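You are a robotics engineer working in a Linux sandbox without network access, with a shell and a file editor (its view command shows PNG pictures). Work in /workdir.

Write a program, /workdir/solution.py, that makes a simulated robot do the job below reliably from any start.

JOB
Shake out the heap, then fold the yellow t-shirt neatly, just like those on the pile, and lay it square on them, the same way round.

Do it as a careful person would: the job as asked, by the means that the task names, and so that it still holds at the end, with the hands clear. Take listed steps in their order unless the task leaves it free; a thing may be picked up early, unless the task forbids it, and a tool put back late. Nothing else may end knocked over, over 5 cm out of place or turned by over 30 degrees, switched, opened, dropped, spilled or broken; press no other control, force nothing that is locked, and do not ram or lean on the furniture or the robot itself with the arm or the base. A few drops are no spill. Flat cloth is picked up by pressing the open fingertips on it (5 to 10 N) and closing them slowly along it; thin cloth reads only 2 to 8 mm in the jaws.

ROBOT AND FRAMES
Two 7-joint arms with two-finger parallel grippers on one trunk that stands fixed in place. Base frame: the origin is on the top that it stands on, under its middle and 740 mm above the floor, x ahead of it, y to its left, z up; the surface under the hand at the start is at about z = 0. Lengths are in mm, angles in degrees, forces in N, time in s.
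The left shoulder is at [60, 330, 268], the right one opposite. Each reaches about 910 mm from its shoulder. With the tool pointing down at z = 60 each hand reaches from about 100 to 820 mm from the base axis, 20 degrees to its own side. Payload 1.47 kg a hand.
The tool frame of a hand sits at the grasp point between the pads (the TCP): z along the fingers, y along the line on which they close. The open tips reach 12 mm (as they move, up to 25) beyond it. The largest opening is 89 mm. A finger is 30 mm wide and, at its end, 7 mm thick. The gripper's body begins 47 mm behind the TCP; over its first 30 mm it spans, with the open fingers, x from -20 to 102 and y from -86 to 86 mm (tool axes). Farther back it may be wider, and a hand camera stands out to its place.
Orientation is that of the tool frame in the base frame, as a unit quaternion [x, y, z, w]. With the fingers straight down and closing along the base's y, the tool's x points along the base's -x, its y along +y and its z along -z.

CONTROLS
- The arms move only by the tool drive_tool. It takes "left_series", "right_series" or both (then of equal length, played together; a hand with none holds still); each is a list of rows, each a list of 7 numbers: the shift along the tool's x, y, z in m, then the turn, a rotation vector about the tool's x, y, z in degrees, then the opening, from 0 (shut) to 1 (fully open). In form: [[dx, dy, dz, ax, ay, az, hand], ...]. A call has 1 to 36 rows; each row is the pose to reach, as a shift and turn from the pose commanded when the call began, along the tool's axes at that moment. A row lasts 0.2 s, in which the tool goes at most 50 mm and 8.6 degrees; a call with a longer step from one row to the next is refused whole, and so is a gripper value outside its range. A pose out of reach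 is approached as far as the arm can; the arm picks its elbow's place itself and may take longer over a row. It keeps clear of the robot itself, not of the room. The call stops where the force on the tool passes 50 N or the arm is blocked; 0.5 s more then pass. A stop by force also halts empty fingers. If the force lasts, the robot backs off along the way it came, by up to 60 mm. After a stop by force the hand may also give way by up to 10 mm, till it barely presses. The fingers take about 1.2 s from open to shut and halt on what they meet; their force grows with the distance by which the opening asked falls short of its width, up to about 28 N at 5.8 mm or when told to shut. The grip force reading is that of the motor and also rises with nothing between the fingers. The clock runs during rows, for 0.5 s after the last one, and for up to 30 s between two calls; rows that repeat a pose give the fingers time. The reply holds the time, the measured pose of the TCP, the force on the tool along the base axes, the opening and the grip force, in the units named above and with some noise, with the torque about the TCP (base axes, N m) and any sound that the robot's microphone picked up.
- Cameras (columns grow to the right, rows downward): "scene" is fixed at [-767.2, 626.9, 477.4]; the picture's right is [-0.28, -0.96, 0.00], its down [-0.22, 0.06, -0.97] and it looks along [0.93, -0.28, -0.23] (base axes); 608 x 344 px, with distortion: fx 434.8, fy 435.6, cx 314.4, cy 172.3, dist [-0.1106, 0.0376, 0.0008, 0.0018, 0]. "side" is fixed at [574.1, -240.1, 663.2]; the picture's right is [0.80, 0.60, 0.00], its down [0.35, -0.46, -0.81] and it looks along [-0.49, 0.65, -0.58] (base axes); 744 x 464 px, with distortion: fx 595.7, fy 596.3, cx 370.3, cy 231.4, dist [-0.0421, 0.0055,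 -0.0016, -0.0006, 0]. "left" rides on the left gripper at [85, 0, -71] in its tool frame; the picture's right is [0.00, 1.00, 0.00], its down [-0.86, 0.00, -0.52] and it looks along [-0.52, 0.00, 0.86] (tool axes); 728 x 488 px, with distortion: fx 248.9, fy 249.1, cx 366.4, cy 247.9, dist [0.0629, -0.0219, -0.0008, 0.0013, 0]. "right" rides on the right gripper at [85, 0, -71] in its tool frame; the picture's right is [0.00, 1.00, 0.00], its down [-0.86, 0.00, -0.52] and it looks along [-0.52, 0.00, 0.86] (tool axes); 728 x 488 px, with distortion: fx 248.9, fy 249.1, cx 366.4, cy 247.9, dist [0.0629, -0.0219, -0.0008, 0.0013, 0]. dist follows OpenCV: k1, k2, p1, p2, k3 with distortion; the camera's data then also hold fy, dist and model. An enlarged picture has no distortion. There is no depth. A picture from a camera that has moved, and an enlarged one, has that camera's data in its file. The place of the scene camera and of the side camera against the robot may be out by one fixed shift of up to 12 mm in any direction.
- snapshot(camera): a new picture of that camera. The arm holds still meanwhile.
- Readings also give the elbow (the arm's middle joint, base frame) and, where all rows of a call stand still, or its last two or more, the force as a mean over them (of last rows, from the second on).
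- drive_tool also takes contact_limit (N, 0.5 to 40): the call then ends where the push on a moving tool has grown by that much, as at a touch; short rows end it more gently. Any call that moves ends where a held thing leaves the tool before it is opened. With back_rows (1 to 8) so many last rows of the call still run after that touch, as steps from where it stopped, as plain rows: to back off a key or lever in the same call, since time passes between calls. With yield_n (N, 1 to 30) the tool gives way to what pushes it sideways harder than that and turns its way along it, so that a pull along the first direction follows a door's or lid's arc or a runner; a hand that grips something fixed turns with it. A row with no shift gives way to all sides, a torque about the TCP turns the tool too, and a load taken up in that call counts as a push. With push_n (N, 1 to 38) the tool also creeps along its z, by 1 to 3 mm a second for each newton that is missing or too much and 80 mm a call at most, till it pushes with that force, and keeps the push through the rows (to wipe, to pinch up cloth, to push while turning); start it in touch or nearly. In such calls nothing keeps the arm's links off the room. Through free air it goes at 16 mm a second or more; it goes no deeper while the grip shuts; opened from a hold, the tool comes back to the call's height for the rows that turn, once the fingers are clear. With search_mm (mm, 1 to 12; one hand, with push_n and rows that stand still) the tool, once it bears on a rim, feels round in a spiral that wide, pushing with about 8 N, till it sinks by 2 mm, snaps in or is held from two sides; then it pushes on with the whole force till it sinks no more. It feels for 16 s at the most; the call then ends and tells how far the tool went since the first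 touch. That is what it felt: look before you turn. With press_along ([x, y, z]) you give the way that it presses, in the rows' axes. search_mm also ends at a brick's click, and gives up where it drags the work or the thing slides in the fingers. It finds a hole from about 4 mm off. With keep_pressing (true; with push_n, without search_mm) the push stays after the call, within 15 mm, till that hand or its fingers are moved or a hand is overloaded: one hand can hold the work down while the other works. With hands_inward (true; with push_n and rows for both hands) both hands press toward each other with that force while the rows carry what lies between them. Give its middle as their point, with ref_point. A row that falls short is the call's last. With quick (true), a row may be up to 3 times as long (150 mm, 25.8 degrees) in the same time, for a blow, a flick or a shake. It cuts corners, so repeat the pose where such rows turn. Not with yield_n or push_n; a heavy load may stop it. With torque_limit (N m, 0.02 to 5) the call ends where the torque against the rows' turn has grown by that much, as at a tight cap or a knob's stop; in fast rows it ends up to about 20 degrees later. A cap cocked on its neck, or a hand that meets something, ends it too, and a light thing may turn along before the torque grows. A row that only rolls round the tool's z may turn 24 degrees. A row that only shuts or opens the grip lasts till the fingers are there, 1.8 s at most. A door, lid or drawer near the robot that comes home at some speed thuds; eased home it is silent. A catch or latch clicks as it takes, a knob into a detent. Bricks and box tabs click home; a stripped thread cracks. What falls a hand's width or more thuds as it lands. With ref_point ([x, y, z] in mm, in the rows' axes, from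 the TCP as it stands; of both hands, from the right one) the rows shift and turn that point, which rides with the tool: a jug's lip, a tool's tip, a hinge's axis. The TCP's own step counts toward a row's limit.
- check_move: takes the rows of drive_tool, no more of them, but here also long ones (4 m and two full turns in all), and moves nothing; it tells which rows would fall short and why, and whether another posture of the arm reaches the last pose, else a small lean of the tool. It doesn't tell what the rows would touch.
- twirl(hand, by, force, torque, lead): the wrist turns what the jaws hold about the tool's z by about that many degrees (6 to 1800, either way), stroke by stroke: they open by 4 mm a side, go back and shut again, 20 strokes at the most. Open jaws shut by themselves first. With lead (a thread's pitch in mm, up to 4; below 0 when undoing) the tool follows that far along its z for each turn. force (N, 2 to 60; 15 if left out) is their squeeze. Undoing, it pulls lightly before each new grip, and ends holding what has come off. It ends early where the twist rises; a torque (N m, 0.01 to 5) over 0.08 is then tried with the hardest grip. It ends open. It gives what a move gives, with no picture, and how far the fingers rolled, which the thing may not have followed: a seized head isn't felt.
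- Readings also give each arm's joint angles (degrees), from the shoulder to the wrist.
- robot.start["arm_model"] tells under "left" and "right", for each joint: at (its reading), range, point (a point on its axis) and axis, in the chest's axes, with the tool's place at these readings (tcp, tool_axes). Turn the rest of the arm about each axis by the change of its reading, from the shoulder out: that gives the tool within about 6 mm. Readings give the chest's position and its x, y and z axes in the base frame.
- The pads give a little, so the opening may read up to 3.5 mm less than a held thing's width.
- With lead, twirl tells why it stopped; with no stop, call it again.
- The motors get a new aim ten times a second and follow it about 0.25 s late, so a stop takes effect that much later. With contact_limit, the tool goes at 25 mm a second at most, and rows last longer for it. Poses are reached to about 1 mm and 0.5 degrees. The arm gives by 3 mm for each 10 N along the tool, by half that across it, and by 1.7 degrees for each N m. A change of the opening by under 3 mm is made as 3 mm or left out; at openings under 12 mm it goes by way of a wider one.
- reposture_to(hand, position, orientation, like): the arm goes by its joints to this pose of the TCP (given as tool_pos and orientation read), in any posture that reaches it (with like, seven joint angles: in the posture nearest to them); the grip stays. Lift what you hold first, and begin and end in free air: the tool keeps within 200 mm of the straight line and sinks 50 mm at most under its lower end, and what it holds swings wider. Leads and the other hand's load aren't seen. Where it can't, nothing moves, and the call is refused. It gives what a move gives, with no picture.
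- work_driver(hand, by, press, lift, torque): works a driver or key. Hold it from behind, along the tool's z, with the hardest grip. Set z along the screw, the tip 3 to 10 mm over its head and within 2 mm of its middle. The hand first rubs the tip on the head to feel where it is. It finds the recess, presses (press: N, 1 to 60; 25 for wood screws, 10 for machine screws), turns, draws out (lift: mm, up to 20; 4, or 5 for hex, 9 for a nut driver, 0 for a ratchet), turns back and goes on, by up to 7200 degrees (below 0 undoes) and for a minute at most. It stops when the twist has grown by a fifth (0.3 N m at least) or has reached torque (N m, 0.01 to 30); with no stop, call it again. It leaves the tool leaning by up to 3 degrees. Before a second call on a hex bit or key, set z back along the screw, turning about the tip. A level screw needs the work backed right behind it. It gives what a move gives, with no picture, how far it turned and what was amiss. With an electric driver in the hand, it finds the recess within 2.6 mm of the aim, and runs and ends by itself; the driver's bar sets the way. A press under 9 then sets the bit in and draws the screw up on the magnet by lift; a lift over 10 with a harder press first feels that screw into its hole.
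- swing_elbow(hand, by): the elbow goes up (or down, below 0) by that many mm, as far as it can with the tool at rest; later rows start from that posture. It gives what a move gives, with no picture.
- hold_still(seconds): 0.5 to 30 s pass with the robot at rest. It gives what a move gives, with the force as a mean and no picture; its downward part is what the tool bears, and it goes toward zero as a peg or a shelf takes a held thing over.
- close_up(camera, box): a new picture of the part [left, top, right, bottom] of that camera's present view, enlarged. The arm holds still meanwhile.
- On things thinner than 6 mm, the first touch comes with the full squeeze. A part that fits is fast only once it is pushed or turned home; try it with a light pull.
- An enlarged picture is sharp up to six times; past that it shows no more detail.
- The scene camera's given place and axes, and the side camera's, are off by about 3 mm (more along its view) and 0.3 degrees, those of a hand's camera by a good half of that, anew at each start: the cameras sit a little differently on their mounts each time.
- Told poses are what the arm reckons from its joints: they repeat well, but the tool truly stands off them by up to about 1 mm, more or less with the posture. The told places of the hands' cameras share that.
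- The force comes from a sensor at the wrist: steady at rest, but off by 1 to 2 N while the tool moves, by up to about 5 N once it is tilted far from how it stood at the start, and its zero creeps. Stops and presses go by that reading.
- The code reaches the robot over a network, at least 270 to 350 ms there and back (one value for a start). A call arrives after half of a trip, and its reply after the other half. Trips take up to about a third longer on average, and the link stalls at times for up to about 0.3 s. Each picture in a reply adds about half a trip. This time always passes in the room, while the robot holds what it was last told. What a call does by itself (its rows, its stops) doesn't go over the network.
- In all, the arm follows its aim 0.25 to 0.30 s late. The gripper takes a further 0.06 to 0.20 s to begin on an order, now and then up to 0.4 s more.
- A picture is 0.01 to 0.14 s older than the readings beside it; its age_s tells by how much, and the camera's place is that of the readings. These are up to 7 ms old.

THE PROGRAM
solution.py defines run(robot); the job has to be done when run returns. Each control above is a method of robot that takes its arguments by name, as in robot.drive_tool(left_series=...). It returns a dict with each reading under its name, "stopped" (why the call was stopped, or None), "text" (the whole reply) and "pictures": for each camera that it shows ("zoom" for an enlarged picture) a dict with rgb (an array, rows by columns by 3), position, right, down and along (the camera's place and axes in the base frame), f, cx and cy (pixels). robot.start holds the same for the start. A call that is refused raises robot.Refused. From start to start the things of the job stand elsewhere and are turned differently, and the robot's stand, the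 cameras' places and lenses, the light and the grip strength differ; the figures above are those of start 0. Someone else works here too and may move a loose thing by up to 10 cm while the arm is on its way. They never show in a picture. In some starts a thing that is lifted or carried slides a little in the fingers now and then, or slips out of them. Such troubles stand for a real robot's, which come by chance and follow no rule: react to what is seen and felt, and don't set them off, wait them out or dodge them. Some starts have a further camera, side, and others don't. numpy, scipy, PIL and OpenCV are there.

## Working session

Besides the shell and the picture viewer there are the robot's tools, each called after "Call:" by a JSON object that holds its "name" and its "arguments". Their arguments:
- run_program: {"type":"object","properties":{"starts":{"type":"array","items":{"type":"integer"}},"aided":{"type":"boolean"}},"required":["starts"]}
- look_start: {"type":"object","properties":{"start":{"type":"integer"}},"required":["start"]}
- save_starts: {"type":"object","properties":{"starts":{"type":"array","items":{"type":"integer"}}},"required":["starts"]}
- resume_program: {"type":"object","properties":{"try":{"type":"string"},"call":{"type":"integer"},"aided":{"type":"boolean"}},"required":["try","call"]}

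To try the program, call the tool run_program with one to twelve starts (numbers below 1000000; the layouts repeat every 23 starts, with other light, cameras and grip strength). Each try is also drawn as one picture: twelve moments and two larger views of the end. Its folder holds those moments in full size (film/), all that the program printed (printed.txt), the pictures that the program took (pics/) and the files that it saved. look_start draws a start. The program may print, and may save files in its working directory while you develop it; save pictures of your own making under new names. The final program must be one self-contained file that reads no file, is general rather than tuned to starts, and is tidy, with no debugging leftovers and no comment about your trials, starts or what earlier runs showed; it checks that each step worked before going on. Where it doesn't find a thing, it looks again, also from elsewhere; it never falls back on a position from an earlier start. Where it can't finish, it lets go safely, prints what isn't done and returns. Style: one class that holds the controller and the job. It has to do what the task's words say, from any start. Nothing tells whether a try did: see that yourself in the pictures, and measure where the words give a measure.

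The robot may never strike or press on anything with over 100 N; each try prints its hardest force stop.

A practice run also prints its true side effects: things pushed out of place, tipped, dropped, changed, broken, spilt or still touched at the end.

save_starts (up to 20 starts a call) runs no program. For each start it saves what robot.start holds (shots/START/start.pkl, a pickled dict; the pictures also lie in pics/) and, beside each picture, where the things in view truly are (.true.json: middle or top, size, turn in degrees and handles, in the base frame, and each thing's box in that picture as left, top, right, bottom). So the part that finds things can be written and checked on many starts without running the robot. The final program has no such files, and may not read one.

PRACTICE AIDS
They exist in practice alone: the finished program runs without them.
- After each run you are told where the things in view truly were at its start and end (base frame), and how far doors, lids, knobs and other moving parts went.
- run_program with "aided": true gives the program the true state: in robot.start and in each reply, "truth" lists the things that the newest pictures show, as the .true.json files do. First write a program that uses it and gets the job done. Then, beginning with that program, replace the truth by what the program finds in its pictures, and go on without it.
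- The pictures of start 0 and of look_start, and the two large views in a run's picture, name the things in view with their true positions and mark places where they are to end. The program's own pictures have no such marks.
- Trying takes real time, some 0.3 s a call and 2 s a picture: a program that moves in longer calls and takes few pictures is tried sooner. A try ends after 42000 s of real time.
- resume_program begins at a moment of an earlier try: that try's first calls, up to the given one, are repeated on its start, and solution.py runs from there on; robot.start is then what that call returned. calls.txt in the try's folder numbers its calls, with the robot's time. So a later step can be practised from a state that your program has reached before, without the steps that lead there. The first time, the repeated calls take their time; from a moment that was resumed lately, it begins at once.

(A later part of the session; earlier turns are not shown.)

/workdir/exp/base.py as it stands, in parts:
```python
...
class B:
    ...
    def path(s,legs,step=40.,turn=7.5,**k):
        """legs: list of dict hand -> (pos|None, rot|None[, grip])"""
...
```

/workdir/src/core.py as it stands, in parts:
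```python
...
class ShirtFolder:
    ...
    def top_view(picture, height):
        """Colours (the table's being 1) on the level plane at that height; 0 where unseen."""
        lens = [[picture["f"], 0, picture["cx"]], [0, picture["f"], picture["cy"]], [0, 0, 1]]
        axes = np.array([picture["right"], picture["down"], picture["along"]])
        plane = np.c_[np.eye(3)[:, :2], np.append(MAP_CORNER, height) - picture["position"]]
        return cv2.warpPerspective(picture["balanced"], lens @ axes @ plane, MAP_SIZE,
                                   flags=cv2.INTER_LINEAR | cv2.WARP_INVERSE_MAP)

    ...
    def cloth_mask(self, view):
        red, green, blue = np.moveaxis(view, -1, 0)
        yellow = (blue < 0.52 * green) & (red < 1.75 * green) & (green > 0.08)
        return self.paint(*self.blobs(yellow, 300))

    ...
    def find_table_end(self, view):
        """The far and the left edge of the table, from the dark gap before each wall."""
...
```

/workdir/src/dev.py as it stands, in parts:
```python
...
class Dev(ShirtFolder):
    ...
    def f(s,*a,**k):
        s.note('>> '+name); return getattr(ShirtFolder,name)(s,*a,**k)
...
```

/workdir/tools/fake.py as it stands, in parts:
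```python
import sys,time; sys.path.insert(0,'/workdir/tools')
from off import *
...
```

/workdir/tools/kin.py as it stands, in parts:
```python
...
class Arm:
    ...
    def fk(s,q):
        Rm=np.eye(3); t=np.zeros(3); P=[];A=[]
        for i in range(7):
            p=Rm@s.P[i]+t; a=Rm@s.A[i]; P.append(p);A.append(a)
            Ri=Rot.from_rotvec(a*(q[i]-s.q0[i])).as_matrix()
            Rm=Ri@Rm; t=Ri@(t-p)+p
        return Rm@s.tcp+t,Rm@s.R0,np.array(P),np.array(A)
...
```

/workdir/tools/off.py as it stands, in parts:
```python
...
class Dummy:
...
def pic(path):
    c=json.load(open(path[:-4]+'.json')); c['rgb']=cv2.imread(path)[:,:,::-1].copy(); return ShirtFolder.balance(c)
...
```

```bash
cd /workdir; grep -h -E "forearm on" runs/029_start*/log.txt | grep -v setback | cut -c1-150; cat > /tmp/k.py <<'E'
import sys; sys.path.insert(0,'/workdir/tools')
from kin import *
np.set_printoptions(precision=0,suppress=True,linewidth=200)
a=Arm('left')
for q in ([0]*7,[40,-41,3,176,4,57,142],[38,-47,2,152,10,87,117],[41,-30,-6,177,-2,44,140],[40,-45,13,165,11,66,143],[13,-82,2,179,0,88,117]):
    t,R,P,A=a.fk(np.radians(q)); print(q,t,P[[1,3,4,5,6]].tolist().__repr__().replace('.0','')[:0],P[1],P[2],P[3],P[4],P[5],P[6])
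E
python3 /tmp/k.py; ls runs/029_start3/film; cat runs/029_start3/printed.txt | tail -5
```

```text
[55 137s r1492]   l[181,175,217]t15 F1 w89.0 r[350,-300,300]t0 F0 w88.3 [38,-47,2,152,10,87,117] [5,-37,0,134,0,83,6] repos  stopped (left hand): the 
[58 142s r1496]   l[182,175,288]t10 F1 w85.8 r[350,-300,371]t0 F0 w84.5 [33,-52,4,143,11,96,130] [5,-34,0,120,0,94,6] drive  stopped in row 1 (left ha
<run_path>.ShirtFolder.Setback: stopped in row 1 (left hand): the arm was blocked (forearm on something outside); the commanded pose is now the measur
[36 90s r1231]   l[185,187,67]t5 F0 w22.0 r[229,-57,68]t0 F0 w22.0 [41,-47,7,178,10,53,139] [75,-15,-18,157,-7,37,-37] drive  stopped in row 4 (left h
[38 93s r1234]   l[183,189,74]t6 F1 w30.0 r[229,-57,77]t0 F1 w30.0 [36,-48,12,176,14,57,135] [74,-17,-16,157,-7,40,-37] drive  stopped in row 2 (left 
<run_path>.ShirtFolder.Setback: stopped in row 4 (left hand): the arm was blocked (forearm on something outside); the commanded pose is now the measur
<run_path>.ShirtFolder.Setback: stopped in row 2 (left hand): the arm was blocked (forearm on something outside); the commanded pose is now the measur
[49 116s r1525]   l[175,216,57]t12 F1 w21.6 r[262,-197,59]t0 F0 w22.0 [40,-41,3,176,4,57,142] [34,-33,-1,173,-1,39,-68] drive  stopped in row 4 (left 
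[51 119s r1528]   l[175,217,70]t11 F1 w29.6 r[262,-198,73]t0 F1 w30.0 [36,-46,8,176,8,62,138] [34,-36,-1,172,-1,44,-68] drive  stopped in row 2 (left 
<run_path>.ShirtFolder.Setback: stopped in row 4 (left hand): the arm was blocked (forearm on something outside); the commanded pose is now the measur
<run_path>.ShirtFolder.Setback: stopped in row 2 (left hand): the arm was blocked (forearm on something outside); the commanded pose is now the measur
[50 121s r1529]   l[156,211,88]t11 F1 w22.4 r[252,-158,89]t0 F1 w22.4 [36,-54,12,175,13,69,140] [42,-34,0,168,0,45,-62] drive  stopped in row 3 (left 
[52 124s r1531]   l[155,212,89]t12 F0 w30.4 r[250,-159,89]t0 F1 w30.4 [33,-54,14,175,15,70,138] [42,-35,0,168,0,46,-62] drive  stopped in row 2 (left 
<run_path>.ShirtFolder.Setback: stopped in row 3 (left hand): the arm was blocked (forearm on something outside); the commanded pose is now the measur
<run_path>.ShirtFolder.Setback: stopped in row 2 (left hand): the arm was blocked (forearm on something outside); the commanded pose is now the measur
[0, 0, 0, 0, 0, 0, 0] [ -41.  330. 1150.]  [ 60. 330. 268.] [ 60. 330. 561.] [113. 330. 561.] [ 35. 330. 903.] [ 35. 330. 903.] [ -41.  330. 1000.]
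[40, -41, 3, 176, 4, 57, 142] [181. 213.  79.]  [ 60. 330. 268.] [-87. 454. 489.] [-59. 426. 524.] [165. 231. 336.] [165. 231. 336.] [206. 195. 225.]
[38, -47, 2, 152, 10, 87, 117] [186. 173. 238.]  [ 60. 330. 268.] [-109.  462.  468.] [-82. 438. 506.] [190. 216. 492.] [190. 216. 492.] [223. 171. 383.]
[41, -30, -6, 177, -2, 44, 140] [200. 220.  46.]  [ 60. 330. 268.] [-51. 426. 522.] [-13. 401. 548.] [183. 243. 303.] [183. 243. 303.] [225. 206. 193.]
[40, -45, 13, 165, 11, 66, 143] [186. 154. 151.]  [ 60. 330. 268.] [-99. 463. 475.] [-79. 431. 511.] [152. 189. 404.] [152. 189. 404.] [199. 144. 300.]
[13, -82, 2, 179, 0, 88, 117] [179. 306. 144.]  [ 60. 330. 268.] [-223.  395.  309.] [-216.  392.  361.] [124. 310. 396.] [124. 310. 396.] [190. 298. 293.]
00_0s.png
01_11s.png
02_20s.png
03_37s.png
04_45s.png
05_57s.png
06_65s.png
07_79s.png
08_86s.png
09_101s.png
10_112s.png
11_119s.png
ocked (forearm on something outside); the commanded pose is now the measured one
```

View /workdir/runs/029_start3/film.png

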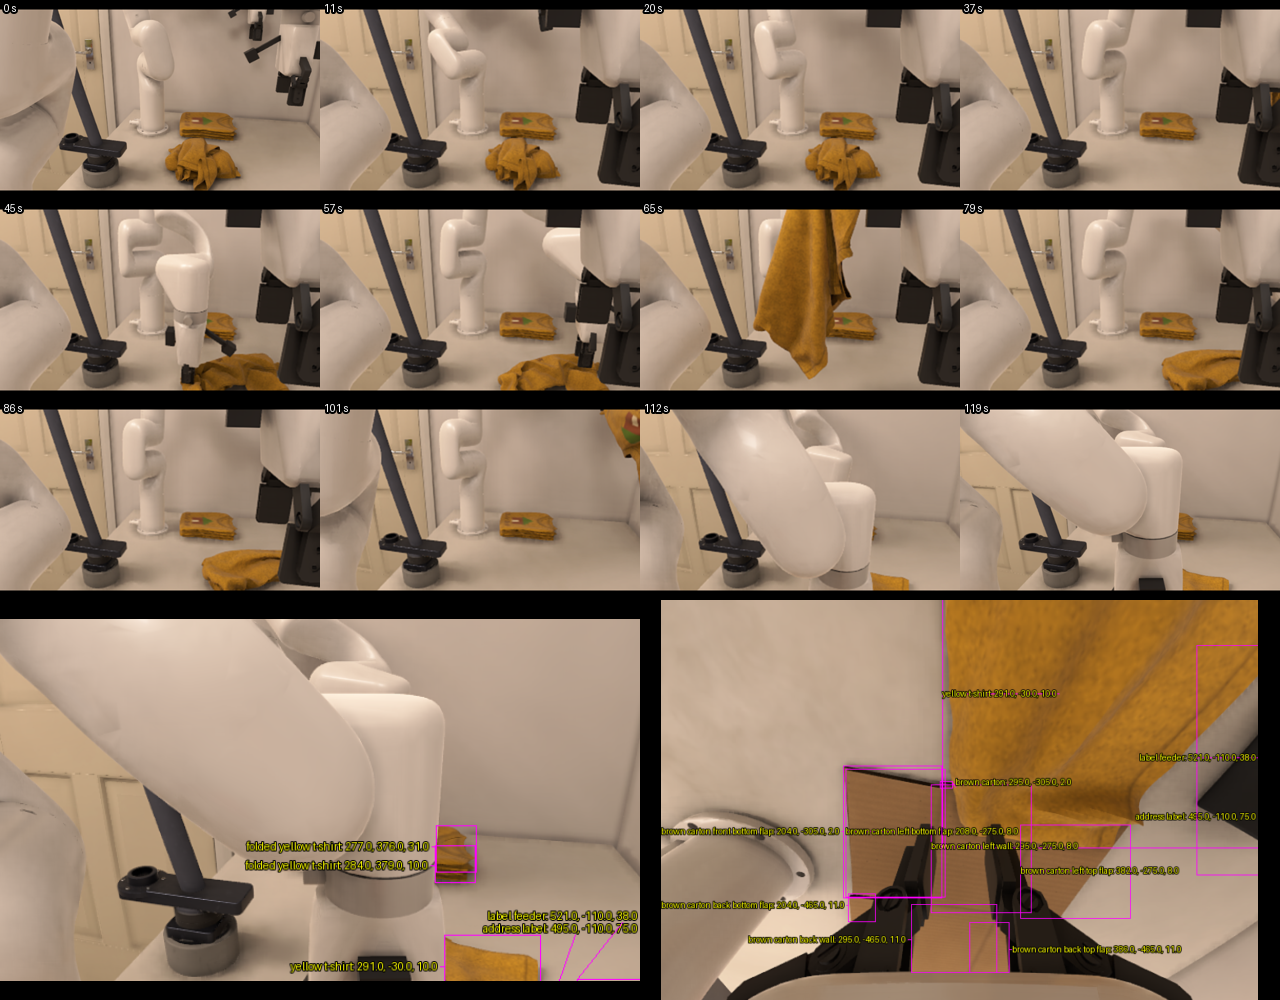

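```bash
cd /workdir; cat tools/off.py tools/pol.py; python3 - <<'E'
import cv2,numpy as np
fs=['029_start0/v05','029_start2/v06','029_start2/v09','029_start6/v09','029_start10/v06','029_start14/v05']
ims=[cv2.imread(f'/workdir/runs/{f}_look.jpg')[:,40:680] for f in fs]
cv2.imwrite('/workdir/viz/a.jpg',np.vstack([np.hstack(ims[:3]),np.hstack(ims[3:])]))
E
grep -h -A3 -E "look v05" runs/029_start0/log.txt runs/029_start14/log.txt | cut -c1-200;  grep -h -A4 -E "look v0[69]" runs/029_start2/log.txt runs/029_start6/log.txt runs/029_start10/log.txt| grep -v truepile | cut -c1-200
```

```text
import sys,json,pickle,glob,numpy as np,cv2
sys.path[:0]=['/workdir/src','/workdir/tools']
from core import *
import core
class Dummy:
    class Refused(Exception): pass
    def __init__(s,n=7): s.start=pickle.load(open(f'/workdir/shots/{n}/start.pkl','rb'))
def pic(path):
    c=json.load(open(path[:-4]+'.json')); c['rgb']=cv2.imread(path)[:,:,::-1].copy(); return ShirtFolder.balance(c)
def fmt(v): return str(np.round(np.array(v,float)).astype(int).tolist()).replace(' ','')
def fromlook(path,cls=ShirtFolder,height=4):
    p=pickle.load(open(path,'rb')); f=cls(Dummy()); f.pile,f.site,f.obstacles,f.table_end,f.pile_print=p['pile'],p['site'],p['obst'],p['end'],p['pp']
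    f.photograph=lambda *a,**k: f.balance(p); f.note=lambda w,**v: print('  ',w,{k:fmt(a) for k,a in v.items()}); f.picture=f.look(height); return f
import sys,time; sys.path.insert(0,'/workdir/tools')
from corners import *
ims=[]
for path in sys.argv[1:]:
    f=fromlook(path); f.last_held=pickle.load(open(path,'rb')).get('held',[]); t=time.time()
    st=f.find_stitching(); C=f.find_corners(st); pair,hem=f.choose_pair(st,C)
    def ex(im,P):
        for q in f.outline[st>0.04]: cv2.circle(im,P(q),2,(255,0,255),-1)
        for c in C: cv2.circle(im,P(c.point),int(2+16*c.chance),(0,0,0) if c.held else (255,255,255),2)
        if pair: cv2.arrowedLine(im,P(pair[RIGHT].grip),P(pair[LEFT].grip),(0,255,0) if hem else (255,255,0),2,tipLength=0.08)
    ims.append(draw(f,path,ex))
print(time.time()-t)
grid(ims,8,scale=0.56)
[58 144s r1824] # look v05_look area=129.5 print=0.0
[58 144s r1824] # truth own=[[610,454,4],[608,258,11],[337,86,1],[308,415,1]] neck=[218,291,6] open=0.9 top=31.0
[58 144s r1825] # corners [647,226]0.35* [608,460]0.58* [201,332]0.11 hem=True
[58 144s r1825] # flat size=428.3 crooked=5.3 skew=5.8 short=33.7 narrow=48.0
--
[58 133s r1487] # look v05_look area=120.0 print=0.0
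[58 133s r1487] # truth own=[[612,300,7],[634,57,2],[374,-25,1],[345,272,1]] neck=[218,120,2] open=0.8 top=29.0
[58 133s r1488] # corners [644,45]0.68* [606,321]0.35* [327,300]0.96 hem=False
[58 133s r1488] # >> shake_by_pair 
[71 180s r2030] # look v06_look area=123.4 print=0.0
[71 180s r2030] # truth own=[[623,366,9],[655,109,2],[376,29,1],[357,313,1]] neck=[234,187,2] open=0.8 top=32.0
[71 180s r2031] # corners [655,98]0.35* [626,375]0.42* hem=False
[71 180s r2031] # >> shake_by_corner 
[71 180s r2031] # pinch g={l:([257,136,0] [0,0] 0.0)}
--
[117 301s r3171] # look v09_look area=130.6 print=1.0
[117 301s r3171] # truth own=[[659,86,2],[633,385,2],[289,388,1],[356,70,1]] neck=[230,219,2] open=0.9 top=36.0
[117 301s r3171] Traceback (most recent call last):
  File "solution.py", line 1066, in run
    try: script(d)
--
[67 168s r1884] # look v06_look area=112.4 print=1.0
[67 168s r1884] # truth own=[[185,369,2],[262,156,6],[513,181,1],[425,447,1]] neck=[557,399,2] open=0.8 top=32.0
[67 168s r1884] # corners [239,143]0.27* [512,155]0.79 [552,456]0.36 hem=False
[67 168s r1884] # >> shake_by_pair 
[67 168s r1884] # pinch g={l:([528,444,0] [0,0] 82.5) r:([508,181,0] [0,0] 82.5)}
--
[116 297s r3102] # look v09_look area=133.8 print=0.0
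[116 297s r3102] # truth own=[[610,500,3],[652,208,4],[389,118,7],[312,466,1]] neck=[236,265,2] open=0.9 top=35.0
[116 297s r3102] Traceback (most recent call last):
  File "solution.py", line 1066, in run
    try: script(d)
--
[75 185s r2209] # look v06_look area=136.9 print=1.0
[75 185s r2209] # truth own=[[654,193,12],[603,478,2],[244,447,17],[361,118,1]] neck=[219,275,2] open=0.9 top=28.0
[75 185s r2209] # corners [657,195]0.36* [604,490]0.70* [218,226]0.25 hem=False
[75 185s r2209] # >> shake_by_corner 
[75 185s r2209] # pinch g={l:([244,232,0] [0,0] 0.0)}
```

View /workdir/viz/a.jpg

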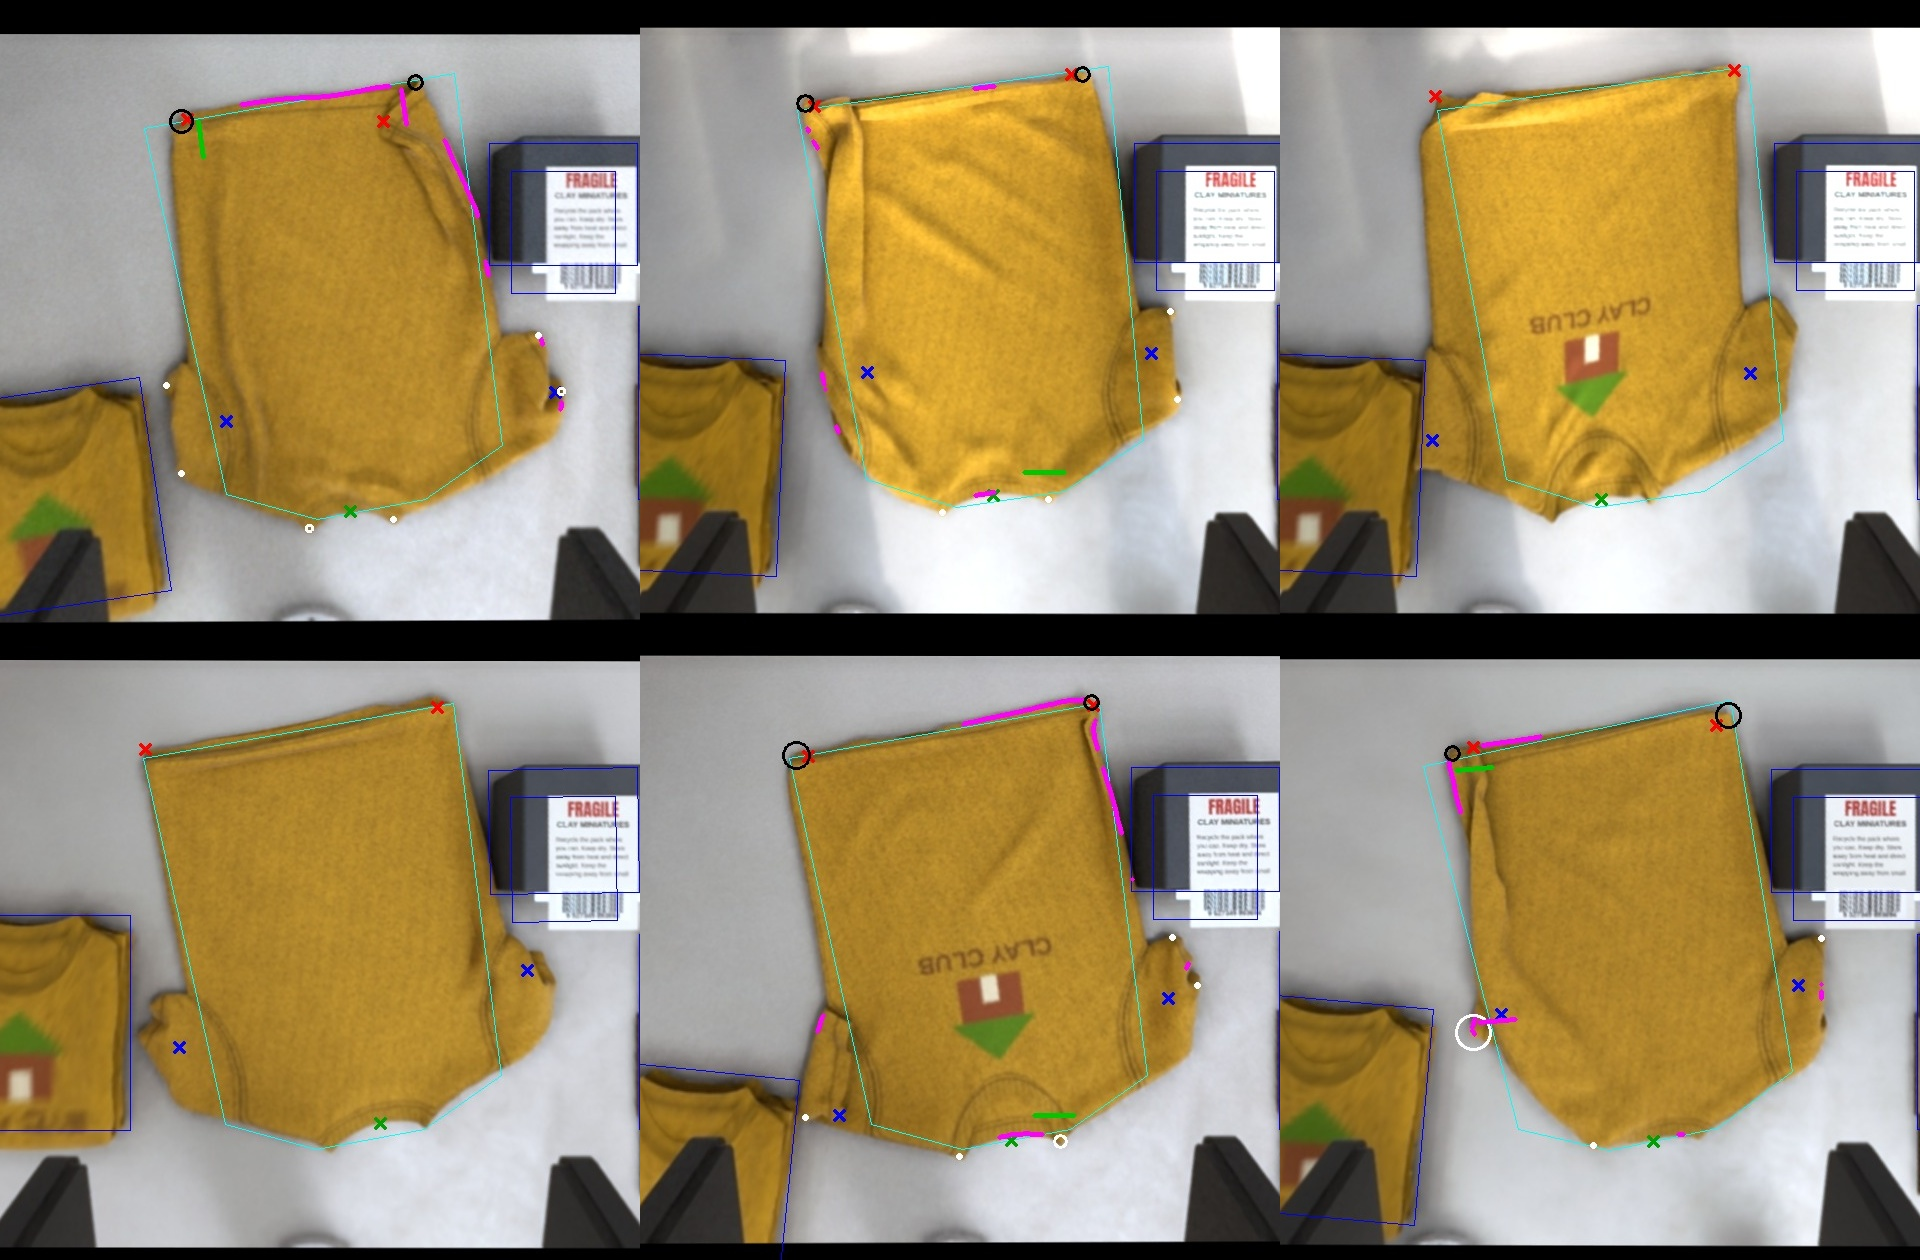

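```bash
cd /workdir; ls runs/029_start19/pics | head -5; python3 - <<'E'
import sys; sys.path.insert(0,'/workdir/tools')
from off import *
ims=[]
for s in (19,12,2,10):
    p=sorted(glob.glob(f'/workdir/runs/029_start{s}/pics/*zoom.png'))[0]; P=pic(p); f=ShirtFolder(Dummy()); v=f.top_view(P,0)
    print(s,P['rgb'].shape,f.find_table_end(v))
    ims.append(cv2.resize(P['rgb'][:,:,::-1],None,fx=.75,fy=.75))
    g=np.where(f.cloth_mask(v),0,v.mean(2))[550:880]; print([round(float(np.median(g[:,x])),2) for x in range(660,820,6)])
cv2.imwrite('/workdir/viz/a.jpg',np.vstack([np.hstack(ims[:2]),np.hstack(ims[2:])]))
E
grep -h "# survey" runs/02[5-9]*/log.txt | grep -o "end=[^ ]*" | tr '\n' ' '
```

```text
000_left.json
000_left.png
000_right.json
000_right.png
000_scene.json
19 (485, 728, 3) [818.  527.5]
[1.0, 0.99, 0.99, 0.99, 0.99, 0.96, 0.92, 0.92, 0.66, 0.5, 0.65, 0.88, 0.98, 1.02, 1.05, 1.05, 1.05, 1.06, 1.06, 1.07, 1.06, 1.07, 1.07, 1.06, 1.08, 1.08, 1.08]
12 (485, 728, 3) [722.7 532.5]
[1.0, 0.99, 1.0, 1.0, 1.0, 0.96, 0.94, 0.92, 0.5, 0.52, 0.77, 0.9, 1.0, 1.04, 1.06, 1.06, 1.06, 1.07, 1.08, 1.07, 1.07, 1.08, 1.08, 1.08, 1.08, 1.09, 1.1]
2 (485, 728, 3) [717. 631.]
[1.3, 1.3, 1.31, 1.32, 1.32, 1.3, 1.26, 1.23, 1.17, 0.47, 0.54, 0.72, 1.58, 1.59, 1.59, 1.58, 1.58, 1.56, 1.54, 1.52, 1.5, 1.49, 1.48, 1.46, 1.45, 1.44, 1.43]
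10 (485, 728, 3) [717.5 737.5]
[1.03, 1.02, 1.02, 1.02, 1.02, 1.02, 0.97, 0.95, 0.92, 0.47, 0.49, 0.77, 0.94, 1.02, 1.04, 1.04, 1.05, 1.04, 1.05, 1.05, 1.05, 1.05, 1.05, 1.05, 1.05, 1.05, 1.05]
end=[718,738] end=[723,532] end=[717,631] end=[718,738] end=[712,532] end=[716,630] end=[717,532] end=[712,732] end=[718,738] end=[723,532] end=[715,584] end=[716,728] end=[818,528] end=[717,631] end=[718,536] end=[718,532] end=[716,634] end=[714,736] end=[711,534] 
```

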